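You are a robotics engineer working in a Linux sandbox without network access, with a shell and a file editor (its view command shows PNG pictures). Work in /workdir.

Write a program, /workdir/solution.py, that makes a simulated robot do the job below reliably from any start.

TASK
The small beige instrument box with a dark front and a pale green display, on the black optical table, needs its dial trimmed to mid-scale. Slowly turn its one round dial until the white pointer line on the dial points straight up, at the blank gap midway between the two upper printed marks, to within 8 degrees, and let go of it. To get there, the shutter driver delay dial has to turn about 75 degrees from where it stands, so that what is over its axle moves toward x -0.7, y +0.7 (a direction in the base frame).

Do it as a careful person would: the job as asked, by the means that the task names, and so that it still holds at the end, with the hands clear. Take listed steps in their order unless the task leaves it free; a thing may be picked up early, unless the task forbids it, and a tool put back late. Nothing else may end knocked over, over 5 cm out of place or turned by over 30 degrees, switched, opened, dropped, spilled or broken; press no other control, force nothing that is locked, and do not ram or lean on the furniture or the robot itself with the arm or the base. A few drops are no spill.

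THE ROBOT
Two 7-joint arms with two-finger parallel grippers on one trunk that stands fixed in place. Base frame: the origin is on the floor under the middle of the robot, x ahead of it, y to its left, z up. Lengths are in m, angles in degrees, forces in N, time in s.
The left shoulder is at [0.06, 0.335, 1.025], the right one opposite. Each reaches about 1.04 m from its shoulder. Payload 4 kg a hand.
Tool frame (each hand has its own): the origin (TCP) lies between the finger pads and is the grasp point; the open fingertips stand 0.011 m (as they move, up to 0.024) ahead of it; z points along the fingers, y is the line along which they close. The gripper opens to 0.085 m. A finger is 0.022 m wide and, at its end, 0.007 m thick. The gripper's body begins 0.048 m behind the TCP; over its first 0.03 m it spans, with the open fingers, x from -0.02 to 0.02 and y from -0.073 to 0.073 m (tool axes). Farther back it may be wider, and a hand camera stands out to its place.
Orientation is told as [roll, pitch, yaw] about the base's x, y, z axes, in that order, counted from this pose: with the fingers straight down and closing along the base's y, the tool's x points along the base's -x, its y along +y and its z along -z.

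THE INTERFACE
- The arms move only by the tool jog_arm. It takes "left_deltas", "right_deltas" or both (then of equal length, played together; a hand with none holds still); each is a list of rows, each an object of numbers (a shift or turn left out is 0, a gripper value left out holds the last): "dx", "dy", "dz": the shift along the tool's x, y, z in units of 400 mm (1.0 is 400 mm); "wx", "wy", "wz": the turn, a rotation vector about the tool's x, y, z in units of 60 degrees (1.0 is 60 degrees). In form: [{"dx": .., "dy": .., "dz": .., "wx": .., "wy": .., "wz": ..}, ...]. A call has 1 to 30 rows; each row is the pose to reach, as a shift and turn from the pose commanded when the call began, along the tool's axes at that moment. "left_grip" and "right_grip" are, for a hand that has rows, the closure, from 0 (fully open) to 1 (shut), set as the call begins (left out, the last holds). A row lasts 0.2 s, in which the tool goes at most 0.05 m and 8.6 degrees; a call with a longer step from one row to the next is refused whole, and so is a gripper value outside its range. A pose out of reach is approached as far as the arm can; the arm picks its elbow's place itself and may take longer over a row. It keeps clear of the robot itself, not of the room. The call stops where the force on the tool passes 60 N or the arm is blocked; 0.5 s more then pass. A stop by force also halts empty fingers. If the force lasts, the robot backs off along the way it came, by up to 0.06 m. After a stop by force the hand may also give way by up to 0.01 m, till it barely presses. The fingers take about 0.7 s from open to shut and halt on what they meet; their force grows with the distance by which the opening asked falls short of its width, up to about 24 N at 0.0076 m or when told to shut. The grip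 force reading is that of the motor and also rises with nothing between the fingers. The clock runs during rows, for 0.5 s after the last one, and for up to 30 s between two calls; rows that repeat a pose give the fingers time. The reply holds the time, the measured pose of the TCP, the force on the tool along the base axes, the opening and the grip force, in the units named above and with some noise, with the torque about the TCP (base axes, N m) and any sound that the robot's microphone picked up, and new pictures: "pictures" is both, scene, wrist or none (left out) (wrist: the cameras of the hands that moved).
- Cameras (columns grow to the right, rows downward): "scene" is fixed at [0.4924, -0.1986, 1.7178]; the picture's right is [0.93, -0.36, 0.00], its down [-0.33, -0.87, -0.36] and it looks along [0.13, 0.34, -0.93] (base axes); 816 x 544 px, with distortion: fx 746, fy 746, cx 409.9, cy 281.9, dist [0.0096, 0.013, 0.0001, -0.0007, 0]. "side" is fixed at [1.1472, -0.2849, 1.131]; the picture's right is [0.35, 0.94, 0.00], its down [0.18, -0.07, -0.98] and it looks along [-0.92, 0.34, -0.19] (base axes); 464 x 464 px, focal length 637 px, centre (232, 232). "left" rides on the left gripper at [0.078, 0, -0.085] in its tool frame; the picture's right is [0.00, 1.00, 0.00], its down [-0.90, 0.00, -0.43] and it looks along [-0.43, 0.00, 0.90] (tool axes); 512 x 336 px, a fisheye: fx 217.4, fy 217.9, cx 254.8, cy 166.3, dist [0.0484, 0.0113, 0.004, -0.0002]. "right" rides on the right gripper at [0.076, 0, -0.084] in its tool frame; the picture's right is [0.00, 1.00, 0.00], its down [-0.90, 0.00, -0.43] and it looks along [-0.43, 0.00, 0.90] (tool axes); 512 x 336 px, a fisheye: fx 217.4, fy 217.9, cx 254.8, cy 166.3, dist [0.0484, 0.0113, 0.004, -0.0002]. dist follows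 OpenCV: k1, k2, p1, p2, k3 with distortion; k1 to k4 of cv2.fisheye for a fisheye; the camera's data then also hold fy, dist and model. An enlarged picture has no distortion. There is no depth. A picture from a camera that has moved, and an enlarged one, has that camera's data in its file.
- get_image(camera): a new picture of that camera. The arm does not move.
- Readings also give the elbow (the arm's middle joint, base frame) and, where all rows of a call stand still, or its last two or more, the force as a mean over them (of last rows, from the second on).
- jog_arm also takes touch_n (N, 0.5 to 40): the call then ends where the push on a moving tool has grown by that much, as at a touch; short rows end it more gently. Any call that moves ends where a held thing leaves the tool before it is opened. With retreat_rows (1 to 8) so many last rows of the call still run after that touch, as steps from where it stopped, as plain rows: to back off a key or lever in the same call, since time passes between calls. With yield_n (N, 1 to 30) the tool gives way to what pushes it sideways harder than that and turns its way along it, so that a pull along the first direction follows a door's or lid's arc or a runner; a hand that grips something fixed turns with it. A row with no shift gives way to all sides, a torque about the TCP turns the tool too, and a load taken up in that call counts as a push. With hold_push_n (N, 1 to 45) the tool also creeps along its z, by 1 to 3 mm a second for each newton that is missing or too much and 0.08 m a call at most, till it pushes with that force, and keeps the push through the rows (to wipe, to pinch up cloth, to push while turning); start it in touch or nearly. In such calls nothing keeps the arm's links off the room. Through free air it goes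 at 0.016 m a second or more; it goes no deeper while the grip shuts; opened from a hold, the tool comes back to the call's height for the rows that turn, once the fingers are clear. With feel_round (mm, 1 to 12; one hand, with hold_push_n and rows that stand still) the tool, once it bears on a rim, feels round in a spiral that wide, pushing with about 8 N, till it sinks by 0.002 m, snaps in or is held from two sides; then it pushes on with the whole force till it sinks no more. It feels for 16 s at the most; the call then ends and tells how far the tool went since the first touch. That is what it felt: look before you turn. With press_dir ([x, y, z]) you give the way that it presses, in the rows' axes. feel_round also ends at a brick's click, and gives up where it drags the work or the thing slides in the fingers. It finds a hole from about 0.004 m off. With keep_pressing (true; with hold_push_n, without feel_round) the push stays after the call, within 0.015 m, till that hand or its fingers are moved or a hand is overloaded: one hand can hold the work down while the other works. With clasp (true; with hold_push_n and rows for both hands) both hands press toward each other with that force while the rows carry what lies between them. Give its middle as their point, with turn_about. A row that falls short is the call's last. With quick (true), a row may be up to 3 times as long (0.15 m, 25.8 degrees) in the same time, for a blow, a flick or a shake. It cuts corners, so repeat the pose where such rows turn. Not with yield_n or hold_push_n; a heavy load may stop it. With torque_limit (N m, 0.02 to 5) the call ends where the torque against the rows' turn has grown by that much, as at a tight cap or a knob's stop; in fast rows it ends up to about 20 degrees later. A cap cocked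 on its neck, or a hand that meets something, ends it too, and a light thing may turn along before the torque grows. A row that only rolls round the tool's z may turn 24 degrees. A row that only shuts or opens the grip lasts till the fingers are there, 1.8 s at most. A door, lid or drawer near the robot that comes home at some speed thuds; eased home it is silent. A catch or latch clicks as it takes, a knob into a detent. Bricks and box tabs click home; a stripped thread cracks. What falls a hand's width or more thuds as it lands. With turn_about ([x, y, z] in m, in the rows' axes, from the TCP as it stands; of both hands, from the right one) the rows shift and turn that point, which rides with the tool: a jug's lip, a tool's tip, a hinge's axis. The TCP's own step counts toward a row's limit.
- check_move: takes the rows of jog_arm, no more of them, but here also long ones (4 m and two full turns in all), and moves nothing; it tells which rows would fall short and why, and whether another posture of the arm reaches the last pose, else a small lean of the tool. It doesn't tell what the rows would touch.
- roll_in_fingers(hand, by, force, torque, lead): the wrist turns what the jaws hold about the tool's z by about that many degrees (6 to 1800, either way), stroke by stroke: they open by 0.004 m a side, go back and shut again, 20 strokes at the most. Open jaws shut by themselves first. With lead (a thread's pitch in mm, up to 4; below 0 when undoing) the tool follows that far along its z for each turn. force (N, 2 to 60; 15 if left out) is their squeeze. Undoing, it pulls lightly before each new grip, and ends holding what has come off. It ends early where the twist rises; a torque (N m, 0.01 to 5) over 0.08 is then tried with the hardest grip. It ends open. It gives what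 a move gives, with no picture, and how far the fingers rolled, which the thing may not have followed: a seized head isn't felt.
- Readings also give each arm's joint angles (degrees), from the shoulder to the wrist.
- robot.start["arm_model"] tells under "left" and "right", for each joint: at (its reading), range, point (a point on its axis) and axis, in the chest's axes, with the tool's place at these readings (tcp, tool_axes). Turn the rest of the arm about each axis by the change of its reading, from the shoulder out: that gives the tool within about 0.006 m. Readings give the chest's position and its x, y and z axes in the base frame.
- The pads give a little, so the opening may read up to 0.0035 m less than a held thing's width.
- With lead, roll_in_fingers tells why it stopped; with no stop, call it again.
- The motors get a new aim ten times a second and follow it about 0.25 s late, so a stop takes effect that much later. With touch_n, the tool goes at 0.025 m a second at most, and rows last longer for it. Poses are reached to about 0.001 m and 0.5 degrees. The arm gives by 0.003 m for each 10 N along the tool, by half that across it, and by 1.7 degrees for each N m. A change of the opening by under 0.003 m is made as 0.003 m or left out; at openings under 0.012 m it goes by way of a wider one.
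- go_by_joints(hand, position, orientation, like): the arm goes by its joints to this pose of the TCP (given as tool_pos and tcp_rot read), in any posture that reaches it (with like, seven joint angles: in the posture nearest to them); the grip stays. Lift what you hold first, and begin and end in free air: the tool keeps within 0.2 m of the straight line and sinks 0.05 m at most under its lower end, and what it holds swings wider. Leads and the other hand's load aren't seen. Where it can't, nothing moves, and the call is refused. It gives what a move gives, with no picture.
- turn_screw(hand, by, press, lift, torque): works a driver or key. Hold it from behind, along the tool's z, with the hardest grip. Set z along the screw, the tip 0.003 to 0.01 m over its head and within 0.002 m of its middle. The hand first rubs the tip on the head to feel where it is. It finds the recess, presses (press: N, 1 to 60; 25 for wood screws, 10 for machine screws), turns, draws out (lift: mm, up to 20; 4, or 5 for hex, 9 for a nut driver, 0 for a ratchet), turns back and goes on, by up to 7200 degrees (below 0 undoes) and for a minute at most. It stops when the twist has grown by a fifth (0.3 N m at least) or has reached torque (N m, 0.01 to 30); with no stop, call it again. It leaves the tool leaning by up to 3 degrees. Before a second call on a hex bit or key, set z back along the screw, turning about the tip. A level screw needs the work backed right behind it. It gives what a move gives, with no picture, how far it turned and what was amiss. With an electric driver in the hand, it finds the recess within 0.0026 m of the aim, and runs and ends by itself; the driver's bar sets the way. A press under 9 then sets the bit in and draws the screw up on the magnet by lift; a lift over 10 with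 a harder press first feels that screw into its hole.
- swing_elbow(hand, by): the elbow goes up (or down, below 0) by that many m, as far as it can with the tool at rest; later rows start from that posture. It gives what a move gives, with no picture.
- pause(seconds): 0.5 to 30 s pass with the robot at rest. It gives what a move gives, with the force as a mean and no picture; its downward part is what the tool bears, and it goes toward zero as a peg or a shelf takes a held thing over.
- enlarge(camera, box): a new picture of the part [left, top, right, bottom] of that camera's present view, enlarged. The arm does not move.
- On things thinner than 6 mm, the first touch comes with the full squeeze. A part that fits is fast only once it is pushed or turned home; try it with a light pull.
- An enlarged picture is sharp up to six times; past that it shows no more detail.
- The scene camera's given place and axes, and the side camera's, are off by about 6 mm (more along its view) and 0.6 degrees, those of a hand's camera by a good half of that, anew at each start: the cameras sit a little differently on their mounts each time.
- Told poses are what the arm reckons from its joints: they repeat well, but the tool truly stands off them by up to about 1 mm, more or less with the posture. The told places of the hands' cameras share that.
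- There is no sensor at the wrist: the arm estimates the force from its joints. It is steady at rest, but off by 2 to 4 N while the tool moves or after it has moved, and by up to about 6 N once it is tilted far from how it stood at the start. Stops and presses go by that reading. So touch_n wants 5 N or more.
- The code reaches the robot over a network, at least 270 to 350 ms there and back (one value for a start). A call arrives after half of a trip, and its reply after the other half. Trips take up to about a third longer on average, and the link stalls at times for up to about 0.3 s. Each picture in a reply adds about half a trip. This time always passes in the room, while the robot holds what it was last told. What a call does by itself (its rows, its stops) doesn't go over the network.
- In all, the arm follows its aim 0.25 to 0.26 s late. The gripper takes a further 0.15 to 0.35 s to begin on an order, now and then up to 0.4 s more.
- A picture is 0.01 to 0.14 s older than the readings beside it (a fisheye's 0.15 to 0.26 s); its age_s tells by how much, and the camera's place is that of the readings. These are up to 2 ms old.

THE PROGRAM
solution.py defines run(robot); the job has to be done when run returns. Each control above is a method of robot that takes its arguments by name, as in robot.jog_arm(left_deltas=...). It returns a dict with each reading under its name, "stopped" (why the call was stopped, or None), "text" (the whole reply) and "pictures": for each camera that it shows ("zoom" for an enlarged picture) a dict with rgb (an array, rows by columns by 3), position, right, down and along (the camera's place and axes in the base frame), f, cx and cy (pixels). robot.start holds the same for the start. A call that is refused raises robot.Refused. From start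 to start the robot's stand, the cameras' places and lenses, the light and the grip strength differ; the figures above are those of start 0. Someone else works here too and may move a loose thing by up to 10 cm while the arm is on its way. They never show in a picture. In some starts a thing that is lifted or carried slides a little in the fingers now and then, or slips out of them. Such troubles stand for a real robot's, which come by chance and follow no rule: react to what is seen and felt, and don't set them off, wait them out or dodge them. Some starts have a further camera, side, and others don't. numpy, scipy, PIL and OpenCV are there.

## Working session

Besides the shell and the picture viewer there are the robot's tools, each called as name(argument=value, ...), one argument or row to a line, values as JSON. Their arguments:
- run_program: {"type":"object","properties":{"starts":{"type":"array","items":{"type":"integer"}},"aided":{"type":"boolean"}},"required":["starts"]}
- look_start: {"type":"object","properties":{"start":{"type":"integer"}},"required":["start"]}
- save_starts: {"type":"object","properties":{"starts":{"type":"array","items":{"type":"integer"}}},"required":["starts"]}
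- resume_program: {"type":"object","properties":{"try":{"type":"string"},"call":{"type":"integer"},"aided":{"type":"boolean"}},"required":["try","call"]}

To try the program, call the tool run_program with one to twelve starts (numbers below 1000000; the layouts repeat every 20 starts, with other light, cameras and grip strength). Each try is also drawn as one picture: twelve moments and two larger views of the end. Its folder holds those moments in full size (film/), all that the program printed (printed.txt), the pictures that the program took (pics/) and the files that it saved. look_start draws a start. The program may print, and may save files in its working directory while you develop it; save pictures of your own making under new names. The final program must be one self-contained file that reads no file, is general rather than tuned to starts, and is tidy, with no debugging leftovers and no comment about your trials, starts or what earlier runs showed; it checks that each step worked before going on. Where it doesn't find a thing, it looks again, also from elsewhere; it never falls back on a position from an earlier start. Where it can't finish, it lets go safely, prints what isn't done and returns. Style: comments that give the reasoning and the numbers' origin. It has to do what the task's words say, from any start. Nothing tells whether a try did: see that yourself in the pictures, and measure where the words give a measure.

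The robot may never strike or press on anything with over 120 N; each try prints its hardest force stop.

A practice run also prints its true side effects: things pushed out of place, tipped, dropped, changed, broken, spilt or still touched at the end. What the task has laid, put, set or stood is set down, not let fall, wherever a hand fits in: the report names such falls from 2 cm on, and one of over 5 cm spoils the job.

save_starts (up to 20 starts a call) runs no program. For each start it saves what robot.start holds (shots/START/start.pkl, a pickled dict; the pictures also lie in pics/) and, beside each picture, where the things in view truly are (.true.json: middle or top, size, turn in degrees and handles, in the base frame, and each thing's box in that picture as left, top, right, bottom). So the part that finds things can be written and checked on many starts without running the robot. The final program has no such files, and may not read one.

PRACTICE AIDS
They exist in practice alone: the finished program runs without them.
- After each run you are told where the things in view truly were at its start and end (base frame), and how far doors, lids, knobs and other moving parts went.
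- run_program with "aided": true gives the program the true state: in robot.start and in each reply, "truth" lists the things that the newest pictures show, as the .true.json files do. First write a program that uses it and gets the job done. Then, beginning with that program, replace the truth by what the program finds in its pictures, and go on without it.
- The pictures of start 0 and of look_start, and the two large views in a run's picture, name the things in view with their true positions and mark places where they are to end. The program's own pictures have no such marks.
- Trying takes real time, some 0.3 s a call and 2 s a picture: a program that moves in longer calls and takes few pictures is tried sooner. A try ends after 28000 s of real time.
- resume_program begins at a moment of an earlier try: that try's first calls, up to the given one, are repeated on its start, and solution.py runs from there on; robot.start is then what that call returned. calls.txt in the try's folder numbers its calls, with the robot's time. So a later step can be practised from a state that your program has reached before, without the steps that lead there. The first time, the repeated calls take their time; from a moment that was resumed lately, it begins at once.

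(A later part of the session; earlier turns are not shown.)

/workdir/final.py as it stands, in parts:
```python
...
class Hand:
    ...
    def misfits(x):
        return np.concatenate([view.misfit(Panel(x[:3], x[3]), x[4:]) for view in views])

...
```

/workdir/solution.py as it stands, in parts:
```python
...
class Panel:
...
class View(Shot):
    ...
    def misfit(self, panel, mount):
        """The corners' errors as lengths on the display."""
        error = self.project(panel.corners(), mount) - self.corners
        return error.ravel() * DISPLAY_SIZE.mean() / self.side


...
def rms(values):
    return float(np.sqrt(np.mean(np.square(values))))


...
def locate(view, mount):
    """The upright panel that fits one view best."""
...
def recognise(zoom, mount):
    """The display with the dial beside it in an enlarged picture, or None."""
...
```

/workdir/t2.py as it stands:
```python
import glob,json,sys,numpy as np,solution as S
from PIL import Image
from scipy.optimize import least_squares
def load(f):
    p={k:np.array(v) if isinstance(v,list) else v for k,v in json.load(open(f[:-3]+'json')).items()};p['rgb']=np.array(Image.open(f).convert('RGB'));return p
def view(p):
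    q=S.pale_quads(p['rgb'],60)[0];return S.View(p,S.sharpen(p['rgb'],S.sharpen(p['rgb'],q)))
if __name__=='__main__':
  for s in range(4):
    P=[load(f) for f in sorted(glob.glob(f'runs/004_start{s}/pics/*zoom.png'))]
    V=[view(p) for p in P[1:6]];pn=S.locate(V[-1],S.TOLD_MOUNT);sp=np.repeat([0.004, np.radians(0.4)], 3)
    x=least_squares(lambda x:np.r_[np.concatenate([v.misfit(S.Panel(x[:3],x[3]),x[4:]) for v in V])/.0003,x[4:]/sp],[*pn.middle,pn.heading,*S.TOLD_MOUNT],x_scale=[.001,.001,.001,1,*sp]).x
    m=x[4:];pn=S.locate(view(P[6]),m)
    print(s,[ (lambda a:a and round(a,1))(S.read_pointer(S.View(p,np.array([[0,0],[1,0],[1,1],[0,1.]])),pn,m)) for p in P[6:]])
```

run_program(
  starts=[12,14],
)

```text
start 12: the program ran to its end; ended at 98 s after 62 calls; force stops 0; side effects: none; picture: runs/008_start12/film.png
truly, at the start (base frame, m): shutter driver delay dial middle [0.732, -0.01, 0.903], turned to 165.0 degrees (shut 0.0, open 180.0); shutter driver power button middle [0.674, 0.056, 0.899], slid to -0.0 (shut 0.0, open 0.002); first gantry mirror tilt knob middle [0.529, 0.478, 1.017], turned to 0.0 degrees (shut -180.0, open 180.0); shutter driver middle [0.792, 0.099, 0.905], turned -45.0 degrees; first gantry mirror pan knob middle [0.529, 0.512, 0.983], turned to -0.0 degrees (shut -180.0, open 180.0)
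truly, at the end (base frame, m): shutter driver delay dial middle [0.733, -0.011, 0.903], turned to 90.6 degrees (shut 0.0, open 180.0); shutter driver power button middle [0.675, 0.056, 0.899], slid to -0.0 (shut 0.0, open 0.002); shutter driver middle [0.792, 0.099, 0.905], turned -45.0 degrees; first gantry mirror tilt knob middle [0.529, 0.478, 1.017], turned to 0.0 degrees (shut -180.0, open 180.0); first gantry mirror pan knob middle [0.529, 0.512, 0.983], turned to -0.0 degrees (shut -180.0, open 180.0); infrared viewer card middle [0.99, -0.212, 0.85], turned 75.0 degrees
truly, parts that move: shutter driver delay dial turns from 0 (shut) to 180 (open) degrees: 165 at the start, 90.6 to 165 on the way, 90.6 at the end; shutter driver power button slides from 0 (shut) to 2 (open) mm: -0 at the start, -0 to -0 on the way, -0 at the end; first gantry mirror tilt knob turns from -180 (shut) to 180 (open) degrees: 0 at the start, 0 to 0 on the way, 0 at the end; first gantry mirror pan knob turns from -180 (shut) to 180 (open) degrees: -0 at the start, -0 to -0 on the way, -0 at the end
True [ 0.724 -0.017  0.903] [-32.3, 29.1, -22.2, 133.3, 63.2, -63.1, -12.3] [0.228, -0.443, 1.3941]
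True [ 0.724 -0.017  0.902] [-30.0, 34.4, -20.4, 134.1, 61.3, -61.5, -6.0] [0.2609, -0.4528, 1.3731]
True [ 0.724 -0.017  0.902] [19.2, 11.0, -5.1, 135.8, -7.7, -35.2, 5.7] [0.137, -0.3089, 1.4379]
True [ 0.724 -0.018  0.903] [-28.4, 34.5, -4.5, 107.8, 94.9, -75.2, -38.9] [0.2661, -0.4481, 1.3719]
True [ 0.724 -0.017  0.903] [-18.0, 7.1, -6.6, 119.3, 90.5, -50.1, -60.4] [0.1071, -0.351, 1.442]
camera offset [ 0.8 -3.2 -0.4] mm, views agree to 0.12 mm
pointer turned from +74.8 to +29.3 degrees
pointer turned from +29.3 to +0.3 degrees
done: the pointer is +0.3 degrees from straight up, hand clear

start 14: the program ran to its end; ended at 101 s after 58 calls; force stops 0; side effects: none; picture: runs/008_start14/film.png
truly, at the start (base frame, m): shutter driver delay dial middle [0.803, 0.06, 0.903], turned to 165.0 degrees (shut 0.0, open 180.0); first gantry mirror tilt knob middle [0.6, 0.549, 1.017], turned to 0.0 degrees (shut -180.0, open 180.0); shutter driver power button middle [0.745, 0.127, 0.899], slid to -0.0 (shut 0.0, open 0.002); first gantry mirror pan knob middle [0.6, 0.583, 0.983], turned to -0.0 degrees (shut -180.0, open 180.0); shutter driver middle [0.863, 0.17, 0.905], turned -45.0 degrees
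truly, at the end (base frame, m): shutter driver delay dial middle [0.802, 0.061, 0.903], turned to 89.7 degrees (shut 0.0, open 180.0); shutter driver power button middle [0.745, 0.128, 0.899], slid to -0.0 (shut 0.0, open 0.002); shutter driver middle [0.862, 0.17, 0.905], turned -45.0 degrees; first gantry mirror tilt knob middle [0.6, 0.549, 1.017], turned to 0.0 degrees (shut -180.0, open 180.0); first gantry mirror pan knob middle [0.6, 0.583, 0.983], turned to -0.0 degrees (shut -180.0, open 180.0); infrared viewer card middle [1.061, -0.141, 0.85], turned 75.0 degrees
truly, parts that move: shutter driver delay dial turns from 0 (shut) to 180 (open) degrees: 165 at the start, 89.7 to 165 on the way, 89.7 at the end; first gantry mirror tilt knob turns from -180 (shut) to 180 (open) degrees: 0 at the start, 0 to 0 on the way, 0 at the end; shutter driver power button slides from 0 (shut) to 2 (open) mm: -0 at the start, -0 to -0 on the way, -0 at the end; first gantry mirror pan knob turns from -180 (shut) to 180 (open) degrees: -0 at the start, -0 to -0 on the way, -0 at the end
True [0.795 0.057 0.903] [-32.3, 29.4, -22.2, 133.4, 63.1, -63.5, -11.7] [0.23, -0.4441, 1.393]
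True [0.795 0.057 0.902] [-30.0, 34.7, -20.5, 134.1, 61.3, -61.7, -5.7] [0.263, -0.4541, 1.3721]
True [0.795 0.056 0.903] [21.7, 10.8, -2.5, 135.7, -7.2, -34.7, 4.8] [0.135, -0.3061, 1.4381]
True [0.794 0.055 0.903] [-28.0, 34.4, -3.9, 107.9, 94.7, -75.6, -38.9] [0.2668, -0.4461, 1.3718]
True [0.794 0.055 0.904] [-17.5, 7.1, -5.9, 119.2, 90.7, -50.5, -60.2] [0.1072, -0.351, 1.442]
camera offset [ 0.8  0.7 -1.6] mm, views agree to 0.08 mm
pointer turned from +73.8 to +29.9 degrees
pointer turned from +29.9 to -0.3 degrees
done: the pointer is -0.3 degrees from straight up, hand clear
```

```bash
cd /workdir; cp final.py solution.py; python3 -m py_compile solution.py; grep -n -i -E "DBG|truth|pickle|open\(|_search" solution.py; awk 'length>100' solution.py; sed -n '1,62p' solution.py; echo ...; sed -n '/^# -* the job/,$p' solution.py
```

```text
"""Trim the shutter driver's delay dial so that its pointer stands straight up.

The dial is dark on a dark panel, so the right hand's camera finds the pale display next
to it instead: a rectangle of known size fixes the panel's place and heading. A few views
from different sides also tell how the camera really sits on the hand. The dial is then
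turned in short, slow strokes, and the pointer is read again after each has let go.

Lengths are in m and angles in degrees, unless a comment says otherwise.
"""
from dataclasses import dataclass

import cv2
import numpy as np
from scipy.ndimage import map_coordinates
from scipy.optimize import least_squares
from scipy.spatial.transform import Rotation

UP = np.array([0.0, 0.0, 1.0])

# The instrument's own dimensions, triangulated from enlarged wrist pictures.
DISPLAY_SIZE = np.array([0.0445, 0.0457])  # width and height of the pale glass
DIAL_ASIDE = 0.039                         # the axle: right of the glass's middle, level with it
DIAL_PROUD = 0.015                         # the dial's face stands so far before the glass
DIAL_RADIUS = 0.0098                       # of that face
DIAL_WIDTH = 0.0215                        # over the ribs on its side
POINTER_LENGTH, POINTER_WIDTH = 0.008, 0.002
POINTER_MIDDLE = 0.0055                    # from the axle

# The task has the dial's top move along (-0.7, 0.7), so the axle runs along (0.7, 0.7).
# That only aims the search; the panel's heading is measured.
AXLE_HEADING = 45.0

# The search starts in free air, at about the height where the hands wait, and as near to
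# the trunk as the elbow can fold with the hand level. Each lookout is (shift from there,
# swing to the left, slope); the higher or nearer, the steeper, to see over the fingertips.
LOOKOUT = np.array([0.56, -0.19, 1.06])
LOOKOUTS = [((0.0, 0.0, 0.0), 0, 8), ((0.0, 0.0, -0.05), 0, 12), ((0.0, 0.06, 0.0), -25, 22),
            ((0.04, -0.06, 0.0), 15, 12), ((0.0, 0.0, 0.08), 0, 22)]
# Joint angles with the elbow up and the last joint in mid-range, free to roll both ways.
POSTURE = [-10, 45, -15, 130, 40, -80, 0]

# The axle is only 0.053 over the table and the wrist is about as thick, so the fingers
# slope down a little, and roll by 20 degrees a side at most to keep the knuckles high.
SLOPE = 8.0
STROKE_MAX = 40.0
# (swing to the left, slope, roll) of the calibrating views. The rolls show the camera's
# offset across the tool, the wide angle between the two sides its offset along it.
SURVEY = [(-15, 22, -30), (-15, 22, 30), (8, 5, 25), (8, 5, -25)]
LOOK_DISTANCE = 0.13  # TCP to panel; from here the fingers hide none of the display

FULL_OPENING = 0.085
CLEAR_OPENING = 0.036  # 7 mm of air on each side of the dial
HOLD_OPENING = 0.013   # from 7.6 mm under the dial's width on, the squeeze is full
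TIP_AHEAD = 0.024      # nearly shut fingertips stand so far ahead of the TCP
GRIP_DEPTH = 0.010     # of the dial between the pads; leaves 5 mm to the display

GOOD_ENOUGH = 2.5      # well inside the task's 8 degrees
TOLERANCE = 8.0

FINGERS_DOWN = np.diag([-1.0, 1.0, -1.0])  # the tool's axes at roll = pitch = yaw = 0
TOLD_MOUNT = np.zeros(6)                   # the camera's shift and turn (rad) off its told pose

...
# ---------------------------------------------------------------- the job

def search(hand):
    """Find the panel from afar, from one lookout after another."""
    for shift, swing, slope in LOOKOUTS:
        hand.travel(LOOKOUT + shift, hand_axes(AXLE_HEADING + swing, slope))
        seen = sight(hand.robot, TOLD_MOUNT)
        if seen:
            return seen.panel
    raise Trouble("no display with a dial beside it is in sight")


def look_at(hand, panel, mount, swing=0, slope=SLOPE, roll=0, distance=LOOK_DISTANCE):
    """Point the fingers between display and dial from the given side, and look."""
    axes = hand_axes(panel.heading + swing, slope) @ turned([0, 0, 1], roll)
    aim = panel.middle + DIAL_ASIDE / 2 * panel.right
    hand.travel(aim - distance * axes[:, 2], axes)
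    return sight(hand.robot, mount)


def calibrate(hand, panel):
    """Fit the panel and the camera's mount together to views from several sides.

    The camera sits millimetres off its told place, too much for a dial of 20 mm. That
    offset turns with the hand while the panel stays put, which tells the two apart.
    """
    views = []
    for swing, slope, roll in SURVEY + [(0, SLOPE, 0)]:
        seen = (look_at(hand, panel, TOLD_MOUNT, swing, slope, roll)
                or look_at(hand, panel, TOLD_MOUNT, swing, slope + 5, roll, LOOK_DISTANCE + 0.03))
        if not seen:
            raise Trouble("the panel was lost from sight")
        views.append(seen.view)
        panel = seen.panel

    def misfits(x):
        return np.concatenate([view.misfit(Panel(x[:3], x[3]), x[4:]) for view in views])

    # Weights: the arm's told poses scatter by about 0.3 mm; the mount by 4 mm (more along
    # the view) and 0.4 degrees.
    mount_spread = np.array([0.004, 0.004, 0.007, *np.radians([0.4, 0.4, 0.4])])
    x = least_squares(lambda x: np.concatenate([misfits(x) / 0.0003, x[4:] / mount_spread]),
                      [*panel.middle, panel.heading, *TOLD_MOUNT],
                      x_scale=[0.001, 0.001, 0.001, 1, *mount_spread]).x
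    if rms(misfits(x)) > 0.0008 or np.abs(x[4:] / mount_spread).max() > 4:
        raise Trouble("the views of the panel disagree; it may have been moved")
    print(f"camera offset {np.round(1000 * x[4:7], 1)} mm, "
          f"views agree to {1000 * rms(misfits(x)):.2f} mm")
    return Panel(x[:3], x[3]), x[4:]


def inspect(hand, panel, mount):
    """Read the dial from straight ahead, once the panel is seen where it was expected."""
    distance = LOOK_DISTANCE
    for _ in range(4):
        seen = look_at(hand, panel, mount, distance=distance)
        if not seen:
            distance += 0.02
        elif np.linalg.norm(seen.panel.dial_face - panel.dial_face) > 0.003:
            panel = seen.panel
        else:
            return seen
    raise Trouble("the dial can't be read")


def stroke(hand, panel, mount, degrees):
    """Take the dial, turn it slowly by so many degrees clockwise, and let go."""
    def pose(roll, back=0.0):
        axes = turned(panel.inward, roll) @ hand_axes(panel.heading, SLOPE)
        tips = panel.dial_face + (GRIP_DEPTH - back) * panel.inward
        return tips - TIP_AHEAD * axes[:, 2], axes

    # The stroke is centred on the upright hand. The box is loose, so the fingers feel their
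    # way (touch_n above the force reading's drift) and halt 15 mm short for a last look.
    hand.at_dial = True
    if not hand.go(*pose(-degrees / 2, back=GRIP_DEPTH + 0.015), step=0.005, touch_n=10):
        raise Trouble("the hand didn't get in front of the dial")
    if not dial_is_there(hand.robot, panel, mount):
        raise Trouble("the dial isn't in front of the fingers")
    if not hand.go(*pose(-degrees / 2), step=0.003, touch_n=8):
        raise Trouble("the fingers met something on the way over the dial")
    width = hand.set_fingers(HOLD_OPENING)
    if abs(width - DIAL_WIDTH) > 0.004:  # the pads give by up to 3.5 mm
        raise Trouble(f"the fingers shut to {1000 * width:.0f} mm, which isn't the dial")

    # 1.5 degrees a row is 7.5 degrees a second. A trim dial that resists isn't forced.
    rolls = np.linspace(-degrees / 2, degrees / 2, int(abs(degrees) / 1.5) + 2)[1:]
    if not hand.follow([pose(roll) for roll in rolls], torque_limit=1.0):
        print(f"the turn ended early ({hand.reading['stopped']})")
    hand.let_go()


def trim(hand):
    """Turn and read until the pointer is up; return the last reading, made hands off."""
    if abs(hand.set_fingers(CLEAR_OPENING) - CLEAR_OPENING) > 0.005:
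        raise Trouble("the fingers don't take the opening asked")
    panel, mount = calibrate(hand, search(hand))
    seen = inspect(hand, panel, mount)
    # Two strokes should do. The rest make up for slip, or for a detent at a printed mark,
    # which may draw the dial on by a few degrees once it is let go.
    for _ in range(6):
        before = seen.pointer
        if abs(before) <= GOOD_ENOUGH:
            break
        stroke(hand, seen.panel, mount, -before / np.ceil(abs(before) / STROKE_MAX))
        seen = inspect(hand, seen.panel, mount)
        print(f"pointer turned from {before:+.1f} to {seen.pointer:+.1f} degrees")
        if abs(seen.pointer) > max(TOLERANCE, abs(before) - 2):
            raise Trouble("the dial didn't follow the fingers")
    return seen.pointer


def take_up_lookout(hand):
    """Bring the hand from fingers down to nearly level, a little higher if need be."""
    for rise in (0.0, 0.04, 0.08):
        try:
            if hand.swing_to(LOOKOUT + rise * UP, hand_axes(AXLE_HEADING, SLOPE)):
                return True
        except hand.robot.Refused as refusal:
            print(f"no way to the lookout: {refusal}")
    return False


def run(robot):
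    hand = Hand(robot)
    if not take_up_lookout(hand):
        print("NOT DONE: the hand couldn't be turned toward the box; the dial is untouched")
        return
    for _ in range(3):
        try:
            pointer = trim(hand)
            hand.back_off()
        except (Trouble, robot.Refused) as trouble:
            print(f"trouble: {trouble}")
            try:
                hand.let_go()
            except (Trouble, robot.Refused) as worse:
                print(f"NOT DONE: the dial isn't trimmed and the hand isn't clear ({worse})")
                return
            continue
        verdict = "done" if abs(pointer) <= TOLERANCE else "NOT DONE"
        print(f"{verdict}: the pointer is {pointer:+.1f} degrees from straight up, hand clear")
        return
    print("NOT DONE: the pointer wasn't seen standing straight up; the hand has let go")
```

run_program(
  starts=[17,18,19,1020,2341,35562,48883,104,777705,6006,91227,500008],
)

```text
start 17: the program ran to its end; ended at 81 s after 46 calls; force stops 0; side effects: none; picture: runs/009_start17/film.png
truly, at the start (base frame, m): shutter driver delay dial middle [0.768, 0.025, 0.903], turned to 165.0 degrees (shut 0.0, open 180.0); first gantry mirror tilt knob middle [0.565, 0.513, 1.017], turned to 0.0 degrees (shut -180.0, open 180.0); first gantry mirror pan knob middle [0.565, 0.547, 0.983], turned to -0.0 degrees (shut -180.0, open 180.0); shutter driver power button middle [0.71, 0.092, 0.899], slid to -0.0 (shut 0.0, open 0.002); shutter driver middle [0.827, 0.134, 0.905], turned -45.0 degrees
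truly, at the end (base frame, m): shutter driver delay dial middle [0.767, 0.025, 0.903], turned to 90.1 degrees (shut 0.0, open 180.0); shutter driver power button middle [0.71, 0.092, 0.899], slid to -0.0 (shut 0.0, open 0.002); first gantry mirror tilt knob middle [0.565, 0.513, 1.017], turned to 0.0 degrees (shut -180.0, open 180.0); shutter driver middle [0.827, 0.135, 0.905], turned -45.0 degrees; first gantry mirror pan knob middle [0.565, 0.547, 0.983], turned to -0.0 degrees (shut -180.0, open 180.0); infrared viewer card middle [1.025, -0.177, 0.85], turned 75.0 degrees
truly, parts that move: shutter driver delay dial turns from 0 (shut) to 180 (open) degrees: 165 at the start, 90.1 to 165 on the way, 90.1 at the end; first gantry mirror tilt knob turns from -180 (shut) to 180 (open) degrees: 0 at the start, 0 to 0 on the way, 0 at the end; first gantry mirror pan knob turns from -180 (shut) to 180 (open) degrees: -0 at the start, -0 to -0 on the way, -0 at the end; shutter driver power button slides from 0 (shut) to 2 (open) mm: -0 at the start, -0 to -0 on the way, -0 at the end
camera offset [0.4 0.3 5.6] mm, views agree to 0.20 mm
pointer turned from +74.7 to +29.3 degrees
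pointer turned from +29.3 to -0.2 degrees
done: the pointer is -0.2 degrees from straight up, hand clear

start 18: the program ran to its end; ended at 84 s after 46 calls; force stops 0; side effects: none; picture: runs/009_start18/film.png
truly, at the start (base frame, m): shutter driver delay dial middle [0.768, 0.025, 0.903], turned to 165.0 degrees (shut 0.0, open 180.0); shutter driver power button middle [0.71, 0.092, 0.899], slid to -0.0 (shut 0.0, open 0.002); first gantry mirror tilt knob middle [0.565, 0.513, 1.017], turned to 0.0 degrees (shut -180.0, open 180.0); shutter driver middle [0.827, 0.134, 0.905], turned -45.0 degrees; first gantry mirror pan knob middle [0.565, 0.547, 0.983], turned to -0.0 degrees (shut -180.0, open 180.0)
truly, at the end (base frame, m): shutter driver delay dial middle [0.767, 0.025, 0.903], turned to 89.5 degrees (shut 0.0, open 180.0); shutter driver power button middle [0.71, 0.092, 0.899], slid to -0.0 (shut 0.0, open 0.002); shutter driver middle [0.827, 0.134, 0.905], turned -45.0 degrees; first gantry mirror tilt knob middle [0.565, 0.513, 1.017], turned to 0.0 degrees (shut -180.0, open 180.0); first gantry mirror pan knob middle [0.565, 0.547, 0.983], turned to -0.0 degrees (shut -180.0, open 180.0); infrared viewer card middle [1.025, -0.177, 0.85], turned 75.0 degrees
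truly, parts that move: shutter driver delay dial turns from 0 (shut) to 180 (open) degrees: 165 at the start, 89.5 to 165 on the way, 89.5 at the end; shutter driver power button slides from 0 (shut) to 2 (open) mm: -0 at the start, -0 to -0 on the way, -0 at the end; first gantry mirror tilt knob turns from -180 (shut) to 180 (open) degrees: 0 at the start, 0 to 0 on the way, 0 at the end; first gantry mirror pan knob turns from -180 (shut) to 180 (open) degrees: -0 at the start, -0 to -0 on the way, -0 at the end
camera offset [ 0.2  3.1 -4.7] mm, views agree to 0.16 mm
pointer turned from +74.1 to +30.3 degrees
pointer turned from +30.3 to -0.7 degrees
done: the pointer is -0.7 degrees from straight up, hand clear

start 19: the program ran to its end; ended at 85 s after 46 calls; force stops 0; side effects: none; picture: runs/009_start19/film.png
truly, at the start (base frame, m): shutter driver delay dial middle [0.768, 0.025, 0.903], turned to 165.0 degrees (shut 0.0, open 180.0); first gantry mirror tilt knob middle [0.565, 0.513, 1.017], turned to 0.0 degrees (shut -180.0, open 180.0); first gantry mirror pan knob middle [0.565, 0.547, 0.983], turned to -0.0 degrees (shut -180.0, open 180.0); shutter driver power button middle [0.71, 0.092, 0.899], slid to -0.0 (shut 0.0, open 0.002)
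truly, at the end (base frame, m): shutter driver delay dial middle [0.768, 0.025, 0.903], turned to 90.0 degrees (shut 0.0, open 180.0); shutter driver power button middle [0.71, 0.091, 0.899], slid to -0.0 (shut 0.0, open 0.002); shutter driver middle [0.827, 0.134, 0.905], turned -45.0 degrees; first gantry mirror tilt knob middle [0.565, 0.513, 1.017], turned to 0.0 degrees (shut -180.0, open 180.0); first gantry mirror pan knob middle [0.565, 0.547, 0.983], turned to -0.0 degrees (shut -180.0, open 180.0); infrared viewer card middle [1.025, -0.177, 0.85], turned 75.0 degrees
truly, parts that move: shutter driver delay dial turns from 0 (shut) to 180 (open) degrees: 165 at the start, 89.8 to 165 on the way, 90 at the end; first gantry mirror tilt knob turns from -180 (shut) to 180 (open) degrees: 0 at the start, 0 to 0 on the way, 0 at the end; first gantry mirror pan knob turns from -180 (shut) to 180 (open) degrees: -0 at the start, -0 to -0 on the way, -0 at the end; shutter driver power button slides from 0 (shut) to 2 (open) mm: -0 at the start, -0 to -0 on the way, -0 at the end
camera offset [ 6.7 -0.3  1.2] mm, views agree to 0.11 mm
pointer turned from +74.6 to +29.7 degrees
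pointer turned from +29.7 to +0.4 degrees
done: the pointer is +0.4 degrees from straight up, hand clear

start 1020: the program ran to its end; ended at 85 s after 46 calls; force stops 0; side effects: none; picture: runs/009_start1020/film.png
truly, at the start (base frame, m): shutter driver delay dial middle [0.732, -0.01, 0.903], turned to 165.0 degrees (shut 0.0, open 180.0); shutter driver power button middle [0.674, 0.056, 0.899], slid to -0.0 (shut 0.0, open 0.002); first gantry mirror tilt knob middle [0.529, 0.478, 1.017], turned to 0.0 degrees (shut -180.0, open 180.0); shutter driver middle [0.792, 0.099, 0.905], turned -45.0 degrees; first gantry mirror pan knob middle [0.529, 0.512, 0.983], turned to -0.0 degrees (shut -180.0, open 180.0)
truly, at the end (base frame, m): shutter driver delay dial middle [0.731, -0.01, 0.903], turned to 89.7 degrees (shut 0.0, open 180.0); shutter driver power button middle [0.674, 0.057, 0.899], slid to -0.0 (shut 0.0, open 0.002); shutter driver middle [0.792, 0.099, 0.905], turned -45.0 degrees; first gantry mirror tilt knob middle [0.529, 0.478, 1.017], turned to 0.0 degrees (shut -180.0, open 180.0); first gantry mirror pan knob middle [0.529, 0.512, 0.983], turned to -0.0 degrees (shut -180.0, open 180.0); infrared viewer card middle [0.99, -0.212, 0.85], turned 75.0 degrees
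truly, parts that move: shutter driver delay dial turns from 0 (shut) to 180 (open) degrees: 165 at the start, 89.7 to 165 on the way, 89.7 at the end; shutter driver power button slides from 0 (shut) to 2 (open) mm: -0 at the start, -0 to -0 on the way, -0 at the end; first gantry mirror tilt knob turns from -180 (shut) to 180 (open) degrees: 0 at the start, 0 to 0 on the way, 0 at the end; first gantry mirror pan knob turns from -180 (shut) to 180 (open) degrees: -0 at the start, -0 to -0 on the way, -0 at the end
camera offset [-1.9  1.1  8.2] mm, views agree to 0.06 mm
pointer turned from +74.0 to +29.4 degrees
pointer turned from +29.4 to -0.4 degrees
done: the pointer is -0.4 degrees from straight up, hand clear

start 2341: the program ran to its end; ended at 82 s after 46 calls; force stops 0; side effects: none; picture: runs/009_start2341/film.png
truly, at the start (base frame, m): shutter driver delay dial middle [0.803, -0.01, 0.903], turned to 165.0 degrees (shut 0.0, open 180.0); shutter driver power button middle [0.745, 0.056, 0.899], slid to -0.0 (shut 0.0, open 0.002); first gantry mirror tilt knob middle [0.6, 0.478, 1.017], turned to 0.0 degrees (shut -180.0, open 180.0); first gantry mirror pan knob middle [0.6, 0.512, 0.983], turned to -0.0 degrees (shut -180.0, open 180.0)
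truly, at the end (base frame, m): shutter driver delay dial middle [0.803, -0.01, 0.903], turned to 90.8 degrees (shut 0.0, open 180.0); shutter driver power button middle [0.745, 0.056, 0.899], slid to -0.0 (shut 0.0, open 0.002); shutter driver middle [0.863, 0.099, 0.905], turned -45.0 degrees; first gantry mirror tilt knob middle [0.6, 0.478, 1.017], turned to 0.0 degrees (shut -180.0, open 180.0); first gantry mirror pan knob middle [0.6, 0.512, 0.983], turned to -0.0 degrees (shut -180.0, open 180.0); infrared viewer card middle [1.061, -0.212, 0.85], turned 75.0 degrees
truly, parts that move: shutter driver delay dial turns from 0 (shut) to 180 (open) degrees: 165 at the start, 90.8 to 165 on the way, 90.8 at the end; shutter driver power button slides from 0 (shut) to 2 (open) mm: -0 at the start, -0 to -0 on the way, -0 at the end; first gantry mirror tilt knob turns from -180 (shut) to 180 (open) degrees: 0 at the start, 0 to 0 on the way, 0 at the end; first gantry mirror pan knob turns from -180 (shut) to 180 (open) degrees: -0 at the start, -0 to -0 on the way, -0 at the end
camera offset [ 0.3  0.9 10. ] mm, views agree to 0.50 mm
pointer turned from +74.3 to +28.4 degrees
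pointer turned from +28.4 to +1.0 degrees
done: the pointer is +1.0 degrees from straight up, hand clear

start 35562: the program ran to its end; ended at 83 s after 48 calls; force stops 0; side effects: none; picture: runs/009_start35562/film.png
truly, at the start (base frame, m): shutter driver delay dial middle [0.803, 0.06, 0.903], turned to 165.0 degrees (shut 0.0, open 180.0); shutter driver power button middle [0.745, 0.127, 0.899], slid to -0.0 (shut 0.0, open 0.002); first gantry mirror tilt knob middle [0.6, 0.549, 1.017], turned to 0.0 degrees (shut -180.0, open 180.0); first gantry mirror pan knob middle [0.6, 0.583, 0.983], turned to -0.0 degrees (shut -180.0, open 180.0); shutter driver middle [0.863, 0.17, 0.905], turned -45.0 degrees
truly, at the end (base frame, m): shutter driver delay dial middle [0.803, 0.06, 0.903], turned to 88.7 degrees (shut 0.0, open 180.0); shutter driver power button middle [0.745, 0.127, 0.899], slid to -0.0 (shut 0.0, open 0.002); shutter driver middle [0.863, 0.17, 0.905], turned -45.0 degrees; first gantry mirror tilt knob middle [0.6, 0.549, 1.017], turned to 0.0 degrees (shut -180.0, open 180.0); first gantry mirror pan knob middle [0.6, 0.583, 0.983], turned to -0.0 degrees (shut -180.0, open 180.0); infrared viewer card middle [1.061, -0.141, 0.85], turned 75.0 degrees
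truly, parts that move: shutter driver delay dial turns from 0 (shut) to 180 (open) degrees: 165 at the start, 88.7 to 165 on the way, 88.7 at the end; shutter driver power button slides from 0 (shut) to 2 (open) mm: -0 at the start, -0 to -0 on the way, -0 at the end; first gantry mirror tilt knob turns from -180 (shut) to 180 (open) degrees: 0 at the start, 0 to 0 on the way, 0 at the end; first gantry mirror pan knob turns from -180 (shut) to 180 (open) degrees: -0 at the start, -0 to -0 on the way, -0 at the end
camera offset [ 0.5 -3.3 -0.4] mm, views agree to 0.10 mm
pointer turned from +74.6 to +29.5 degrees
pointer turned from +29.5 to -1.6 degrees
done: the pointer is -1.6 degrees from straight up, hand clear

start 48883: the program ran to its end; ended at 85 s after 48 calls; force stops 0; side effects: none; picture: runs/009_start48883/film.png
truly, at the start (base frame, m): shutter driver delay dial middle [0.768, 0.025, 0.903], turned to 165.0 degrees (shut 0.0, open 180.0); first gantry mirror tilt knob middle [0.565, 0.513, 1.017], turned to 0.0 degrees (shut -180.0, open 180.0); shutter driver power button middle [0.71, 0.092, 0.899], slid to -0.0 (shut 0.0, open 0.002); first gantry mirror pan knob middle [0.565, 0.547, 0.983], turned to -0.0 degrees (shut -180.0, open 180.0); shutter driver middle [0.827, 0.134, 0.905], turned -45.0 degrees
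truly, at the end (base frame, m): shutter driver delay dial middle [0.767, 0.025, 0.903], turned to 89.8 degrees (shut 0.0, open 180.0); shutter driver power button middle [0.71, 0.092, 0.899], slid to -0.0 (shut 0.0, open 0.002); shutter driver middle [0.827, 0.134, 0.905], turned -45.0 degrees; first gantry mirror tilt knob middle [0.565, 0.513, 1.017], turned to 0.0 degrees (shut -180.0, open 180.0); first gantry mirror pan knob middle [0.565, 0.547, 0.983], turned to -0.0 degrees (shut -180.0, open 180.0); infrared viewer card middle [1.025, -0.177, 0.85], turned 75.0 degrees
truly, parts that move: shutter driver delay dial turns from 0 (shut) to 180 (open) degrees: 165 at the start, 89.8 to 165 on the way, 89.8 at the end; first gantry mirror tilt knob turns from -180 (shut) to 180 (open) degrees: 0 at the start, 0 to 0 on the way, 0 at the end; shutter driver power button slides from 0 (shut) to 2 (open) mm: -0 at the start, -0 to -0 on the way, -0 at the end; first gantry mirror pan knob turns from -180 (shut) to 180 (open) degrees: -0 at the start, -0 to -0 on the way, -0 at the end
camera offset [1.4 0.2 2.2] mm, views agree to 0.12 mm
pointer turned from +74.8 to +29.6 degrees
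pointer turned from +29.6 to -0.8 degrees
done: the pointer is -0.8 degrees from straight up, hand clear

start 104: the program ran to its end; ended at 84 s after 47 calls; force stops 0; side effects: none; picture: runs/009_start104/film.png
truly, at the start (base frame, m): shutter driver delay dial middle [0.732, -0.01, 0.903], turned to 165.0 degrees (shut 0.0, open 180.0); first gantry mirror tilt knob middle [0.529, 0.478, 1.017], turned to 0.0 degrees (shut -180.0, open 180.0); shutter driver power button middle [0.674, 0.056, 0.899], slid to -0.0 (shut 0.0, open 0.002); first gantry mirror pan knob middle [0.529, 0.512, 0.983], turned to -0.0 degrees (shut -180.0, open 180.0); shutter driver middle [0.792, 0.099, 0.905], turned -45.0 degrees
truly, at the end (base frame, m): shutter driver delay dial middle [0.732, -0.01, 0.903], turned to 90.2 degrees (shut 0.0, open 180.0); shutter driver power button middle [0.674, 0.057, 0.899], slid to -0.0 (shut 0.0, open 0.002); shutter driver middle [0.792, 0.099, 0.905], turned -45.0 degrees; first gantry mirror tilt knob middle [0.529, 0.478, 1.017], turned to 0.0 degrees (shut -180.0, open 180.0); first gantry mirror pan knob middle [0.529, 0.512, 0.983], turned to -0.0 degrees (shut -180.0, open 180.0); infrared viewer card middle [0.99, -0.212, 0.85], turned 75.0 degrees
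truly, parts that move: shutter driver delay dial turns from 0 (shut) to 180 (open) degrees: 165 at the start, 90.2 to 165 on the way, 90.2 at the end; first gantry mirror tilt knob turns from -180 (shut) to 180 (open) degrees: 0 at the start, 0 to 0 on the way, 0 at the end; shutter driver power button slides from 0 (shut) to 2 (open) mm: -0 at the start, -0 to -0 on the way, -0 at the end; first gantry mirror pan knob turns from -180 (shut) to 180 (open) degrees: -0 at the start, -0 to -0 on the way, -0 at the end
camera offset [0.3 2.7 0.9] mm, views agree to 0.16 mm
pointer turned from +74.3 to +29.5 degrees
pointer turned from +29.5 to +0.1 degrees
done: the pointer is +0.1 degrees from straight up, hand clear

start 777705: the program ran to its end; ended at 82 s after 46 calls; force stops 0; side effects: none; picture: runs/009_start777705/film.png
truly, at the start (base frame, m): shutter driver delay dial middle [0.803, -0.01, 0.903], turned to 165.0 degrees (shut 0.0, open 180.0); shutter driver power button middle [0.745, 0.056, 0.899], slid to -0.0 (shut 0.0, open 0.002); first gantry mirror tilt knob middle [0.6, 0.478, 1.017], turned to 0.0 degrees (shut -180.0, open 180.0); first gantry mirror pan knob middle [0.6, 0.512, 0.983], turned to -0.0 degrees (shut -180.0, open 180.0); shutter driver middle [0.863, 0.099, 0.905], turned -45.0 degrees
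truly, at the end (base frame, m): shutter driver delay dial middle [0.803, -0.01, 0.903], turned to 90.7 degrees (shut 0.0, open 180.0); shutter driver power button middle [0.745, 0.056, 0.899], slid to -0.0 (shut 0.0, open 0.002); shutter driver middle [0.863, 0.099, 0.905], turned -45.0 degrees; first gantry mirror tilt knob middle [0.6, 0.478, 1.017], turned to 0.0 degrees (shut -180.0, open 180.0); infrared viewer card middle [1.061, -0.212, 0.85], turned 75.0 degrees; first gantry mirror pan knob middle [0.6, 0.512, 0.983], turned to -0.0 degrees (shut -180.0, open 180.0)
truly, parts that move: shutter driver delay dial turns from 0 (shut) to 180 (open) degrees: 165 at the start, 90.7 to 165 on the way, 90.7 at the end; shutter driver power button slides from 0 (shut) to 2 (open) mm: -0 at the start, -0 to -0 on the way, -0 at the end; first gantry mirror tilt knob turns from -180 (shut) to 180 (open) degrees: 0 at the start, 0 to 0 on the way, 0 at the end; first gantry mirror pan knob turns from -180 (shut) to 180 (open) degrees: -0 at the start, -0 to -0 on the way, -0 at the end
camera offset [ 0.2 -1.   2. ] mm, views agree to 0.26 mm
pointer turned from +74.1 to +29.4 degrees
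pointer turned from +29.4 to +0.5 degrees
done: the pointer is +0.5 degrees from straight up, hand clear

start 6006: the program ran to its end; ended at 89 s after 46 calls; force stops 0; side effects: none; picture: runs/009_start6006/film.png
truly, at the start (base frame, m): shutter driver delay dial middle [0.803, 0.06, 0.903], turned to 165.0 degrees (shut 0.0, open 180.0); first gantry mirror tilt knob middle [0.6, 0.549, 1.017], turned to 0.0 degrees (shut -180.0, open 180.0); first gantry mirror pan knob middle [0.6, 0.583, 0.983], turned to -0.0 degrees (shut -180.0, open 180.0); shutter driver power button middle [0.745, 0.127, 0.899], slid to -0.0 (shut 0.0, open 0.002)
truly, at the end (base frame, m): shutter driver delay dial middle [0.802, 0.061, 0.903], turned to 89.6 degrees (shut 0.0, open 180.0); shutter driver power button middle [0.745, 0.128, 0.899], slid to -0.0 (shut 0.0, open 0.002); shutter driver middle [0.862, 0.17, 0.905], turned -45.0 degrees; first gantry mirror tilt knob middle [0.6, 0.549, 1.017], turned to 0.0 degrees (shut -180.0, open 180.0); infrared viewer card middle [1.061, -0.142, 0.85], turned 75.0 degrees; first gantry mirror pan knob middle [0.6, 0.583, 0.983], turned to -0.0 degrees (shut -180.0, open 180.0)
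truly, parts that move: shutter driver delay dial turns from 0 (shut) to 180 (open) degrees: 165 at the start, 89.5 to 165 on the way, 89.6 at the end; first gantry mirror tilt knob turns from -180 (shut) to 180 (open) degrees: 0 at the start, 0 to 0 on the way, 0 at the end; first gantry mirror pan knob turns from -180 (shut) to 180 (open) degrees: -0 at the start, -0 to -0 on the way, -0 at the end; shutter driver power button slides from 0 (shut) to 2 (open) mm: -0 at the start, -0 to -0 on the way, -0 at the end
camera offset [-0.  -0.5  9. ] mm, views agree to 0.14 mm
pointer turned from +73.8 to +30.2 degrees
pointer turned from +30.2 to -0.6 degrees
done: the pointer is -0.6 degrees from straight up, hand clear

start 91227: the program ran to its end; ended at 86 s after 46 calls; force stops 0; side effects: none; picture: runs/009_start91227/film.png
truly, at the start (base frame, m): shutter driver delay dial middle [0.768, 0.025, 0.903], turned to 165.0 degrees (shut 0.0, open 180.0); first gantry mirror tilt knob middle [0.565, 0.513, 1.017], turned to 0.0 degrees (shut -180.0, open 180.0); first gantry mirror pan knob middle [0.565, 0.547, 0.983], turned to -0.0 degrees (shut -180.0, open 180.0); shutter driver power button middle [0.71, 0.092, 0.899], slid to -0.0 (shut 0.0, open 0.002); shutter driver middle [0.827, 0.134, 0.905], turned -45.0 degrees
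truly, at the end (base frame, m): shutter driver delay dial middle [0.767, 0.026, 0.903], turned to 90.2 degrees (shut 0.0, open 180.0); shutter driver power button middle [0.709, 0.092, 0.899], slid to -0.0 (shut 0.0, open 0.002); first gantry mirror tilt knob middle [0.565, 0.513, 1.017], turned to 0.0 degrees (shut -180.0, open 180.0); shutter driver middle [0.827, 0.135, 0.905], turned -45.0 degrees; first gantry mirror pan knob middle [0.565, 0.547, 0.983], turned to -0.0 degrees (shut -180.0, open 180.0); infrared viewer card middle [1.025, -0.177, 0.85], turned 75.0 degrees
truly, parts that move: shutter driver delay dial turns from 0 (shut) to 180 (open) degrees: 165 at the start, 90.2 to 165 on the way, 90.2 at the end; first gantry mirror tilt knob turns from -180 (shut) to 180 (open) degrees: 0 at the start, 0 to 0 on the way, 0 at the end; first gantry mirror pan knob turns from -180 (shut) to 180 (open) degrees: -0 at the start, -0 to -0 on the way, -0 at the end; shutter driver power button slides from 0 (shut) to 2 (open) mm: -0 at the start, -0 to -0 on the way, -0 at the end
camera offset [ 1.6 -0.2  0.6] mm, views agree to 0.19 mm
pointer turned from +74.1 to +29.5 degrees
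pointer turned from +29.5 to +0.1 degrees
done: the pointer is +0.1 degrees from straight up, hand clear

start 500008: the program ran to its end; ended at 81 s after 46 calls; force stops 0; side effects: none; picture: runs/009_start500008/film.png
truly, at the start (base frame, m): shutter driver delay dial middle [0.732, -0.01, 0.903], turned to 165.0 degrees (shut 0.0, open 180.0); first gantry mirror tilt knob middle [0.529, 0.478, 1.017], turned to 0.0 degrees (shut -180.0, open 180.0); first gantry mirror pan knob middle [0.529, 0.512, 0.983], turned to -0.0 degrees (shut -180.0, open 180.0); shutter driver power button middle [0.674, 0.056, 0.899], slid to -0.0 (shut 0.0, open 0.002); shutter driver middle [0.792, 0.099, 0.905], turned -45.0 degrees
truly, at the end (base frame, m): shutter driver delay dial middle [0.732, -0.01, 0.903], turned to 89.8 degrees (shut 0.0, open 180.0); shutter driver power button middle [0.674, 0.057, 0.899], slid to -0.0 (shut 0.0, open 0.002); first gantry mirror tilt knob middle [0.529, 0.478, 1.017], turned to 0.0 degrees (shut -180.0, open 180.0); first gantry mirror pan knob middle [0.529, 0.512, 0.983], turned to -0.0 degrees (shut -180.0, open 180.0); shutter driver middle [0.792, 0.099, 0.905], turned -45.0 degrees; infrared viewer card middle [0.99, -0.212, 0.85], turned 75.0 degrees
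truly, parts that move: shutter driver delay dial turns from 0 (shut) to 180 (open) degrees: 165 at the start, 89.8 to 165 on the way, 89.8 at the end; first gantry mirror tilt knob turns from -180 (shut) to 180 (open) degrees: 0 at the start, 0 to 0 on the way, 0 at the end; first gantry mirror pan knob turns from -180 (shut) to 180 (open) degrees: -0 at the start, -0 to -0 on the way, -0 at the end; shutter driver power button slides from 0 (shut) to 2 (open) mm: -0 at the start, -0 to -0 on the way, -0 at the end
camera offset [0.2 1.2 3.5] mm, views agree to 0.17 mm
pointer turned from +74.4 to +29.5 degrees
pointer turned from +29.5 to -0.5 degrees
done: the pointer is -0.5 degrees from straight up, hand clear
```

```bash
cd /workdir; cat > t5.py <<'E'
import glob,numpy as np,solution as S
from PIL import Image
from t2 import load
from scipy.optimize import least_squares
for s in (2341,777705):
    P=[load(f) for f in sorted(glob.glob(f'runs/009_start{s}/pics/*zoom.png'))]
    V=[r.view for r in (S.recognise(p,S.TOLD_MOUNT) for p in P) if r]
    pn=S.locate(V[5],S.TOLD_MOUNT);sp=np.array([.004,.004,.007,*np.radians([.4]*3)])
    x=least_squares(lambda x:np.r_[np.concatenate([v.misfit(S.Panel(x[:3],x[3]),x[4:]) for v in V[1:6]])/.0003,x[4:]/sp],[*pn.middle,pn.heading,*S.TOLD_MOUNT],x_scale=[.001,.001,.001,1,*sp]).x
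    for v in V[1:]:
        p=S.locate(v,x[4:]);print(s,(1000*p.dial_face).round(1),round(p.heading,2),'own fit',round(1000*S.rms(v.misfit(p,x[4:])),2),'shift',(1000*v.misfit(S.Panel(x[:3],x[3]),x[4:]).reshape(4,2).mean(0)).round(2))
W=Image.new('RGB',(6*260,2*220))
for j,d in enumerate(sorted(glob.glob('runs/009_*'))):
    W.paste(Image.open(sorted(glob.glob(d+'/pics/*zoom.png'))[-1]).crop((252,160,512,380)),(260*(j%6),220*(j//6)))
W.save('v.png')
E
python3 t5.py; cmp solution.py runs/009_start17/solution.py && echo same
```

```text
2341 [800.6 -16.7 901.7] 45.01 own fit 0.05 shift [-0.91  0.5 ]
2341 [800.4 -16.6 901.3] 44.8 own fit 0.08 shift [-0.01  0.57]
2341 [800.  -16.1 900.2] 44.66 own fit 0.03 shift [ 0.06 -0.57]
2341 [800.  -16.  900.5] 44.96 own fit 0.01 shift [ 0.54 -0.04]
2341 [800.  -16.  900.2] 44.89 own fit 0.04 shift [ 0.41 -0.53]
2341 [800.1 -15.9 900.4] 44.97 own fit 0.03 shift [ 0.48 -0.26]
2341 [800.  -16.2 900. ] 44.86 own fit 0.03 shift [ 0.31 -0.74]
2341 [800.2 -15.6 900.2] 44.94 own fit 0.05 shift [ 0.6  -0.39]
777705 [798.2 -16.3 904.2] 45.09 own fit 0.06 shift [-0.28  0.3 ]
777705 [798.4 -16.3 904. ] 45.02 own fit 0.07 shift [-0.06  0.36]
777705 [797.6 -16.3 903.7] 45.07 own fit 0.04 shift [ 0.26 -0.41]
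777705 [797.7 -16.5 903.9] 44.94 own fit 0.03 shift [ 0.16 -0.02]
777705 [797.9 -16.5 903.7] 45.07 own fit 0.03 shift [-0.04 -0.27]
777705 [798.  -16.5 903.6] 44.97 own fit 0.04 shift [-0.12 -0.38]
777705 [798.1 -16.5 903.7] 45.04 own fit 0.04 shift [-0.23 -0.17]
777705 [798.1 -16.3 903.9] 45.05 own fit 0.03 shift [-0.05  0.07]
same
```

View /workdir/v.png

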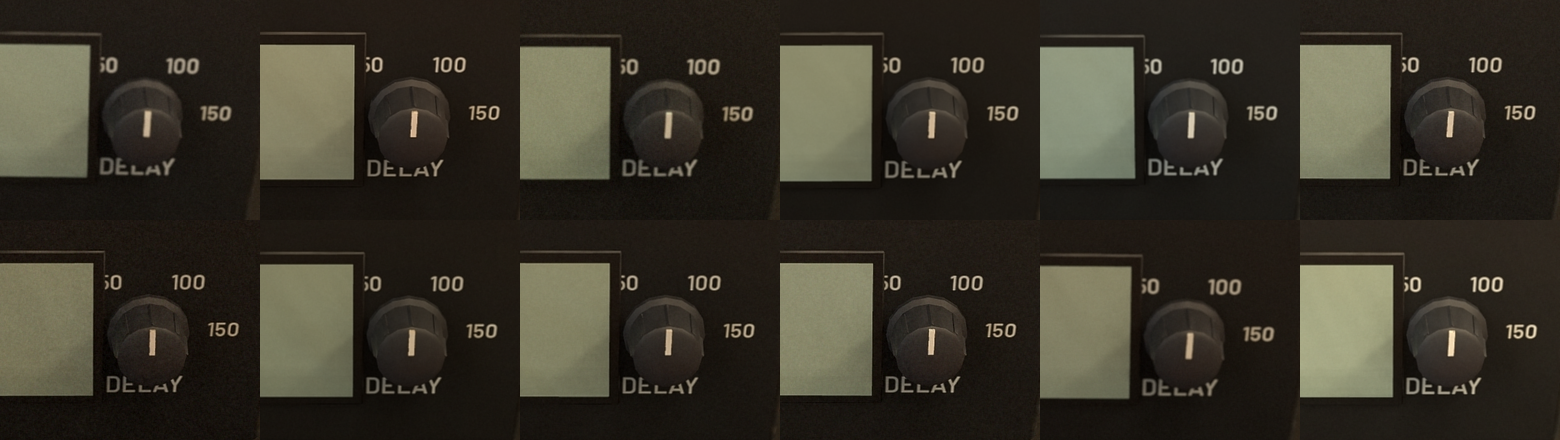

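```bash
cd /workdir; python3 - <<'E'
s=open('final.py').read()
a='''    if rms(misfits(x)) > 0.0008 or np.abs'''
assert s.count(a)==1
s=s.replace(a,'''    # The tool may stand 1 mm off its told pose; a box that was moved leaves far more.
    if rms(misfits(x)) > 0.0015 or np.abs''')
open('final.py','w').write(s);open('solution.py','w').write(s)
E
python3 -m py_compile solution.py && echo ok
```

```text
ok
```

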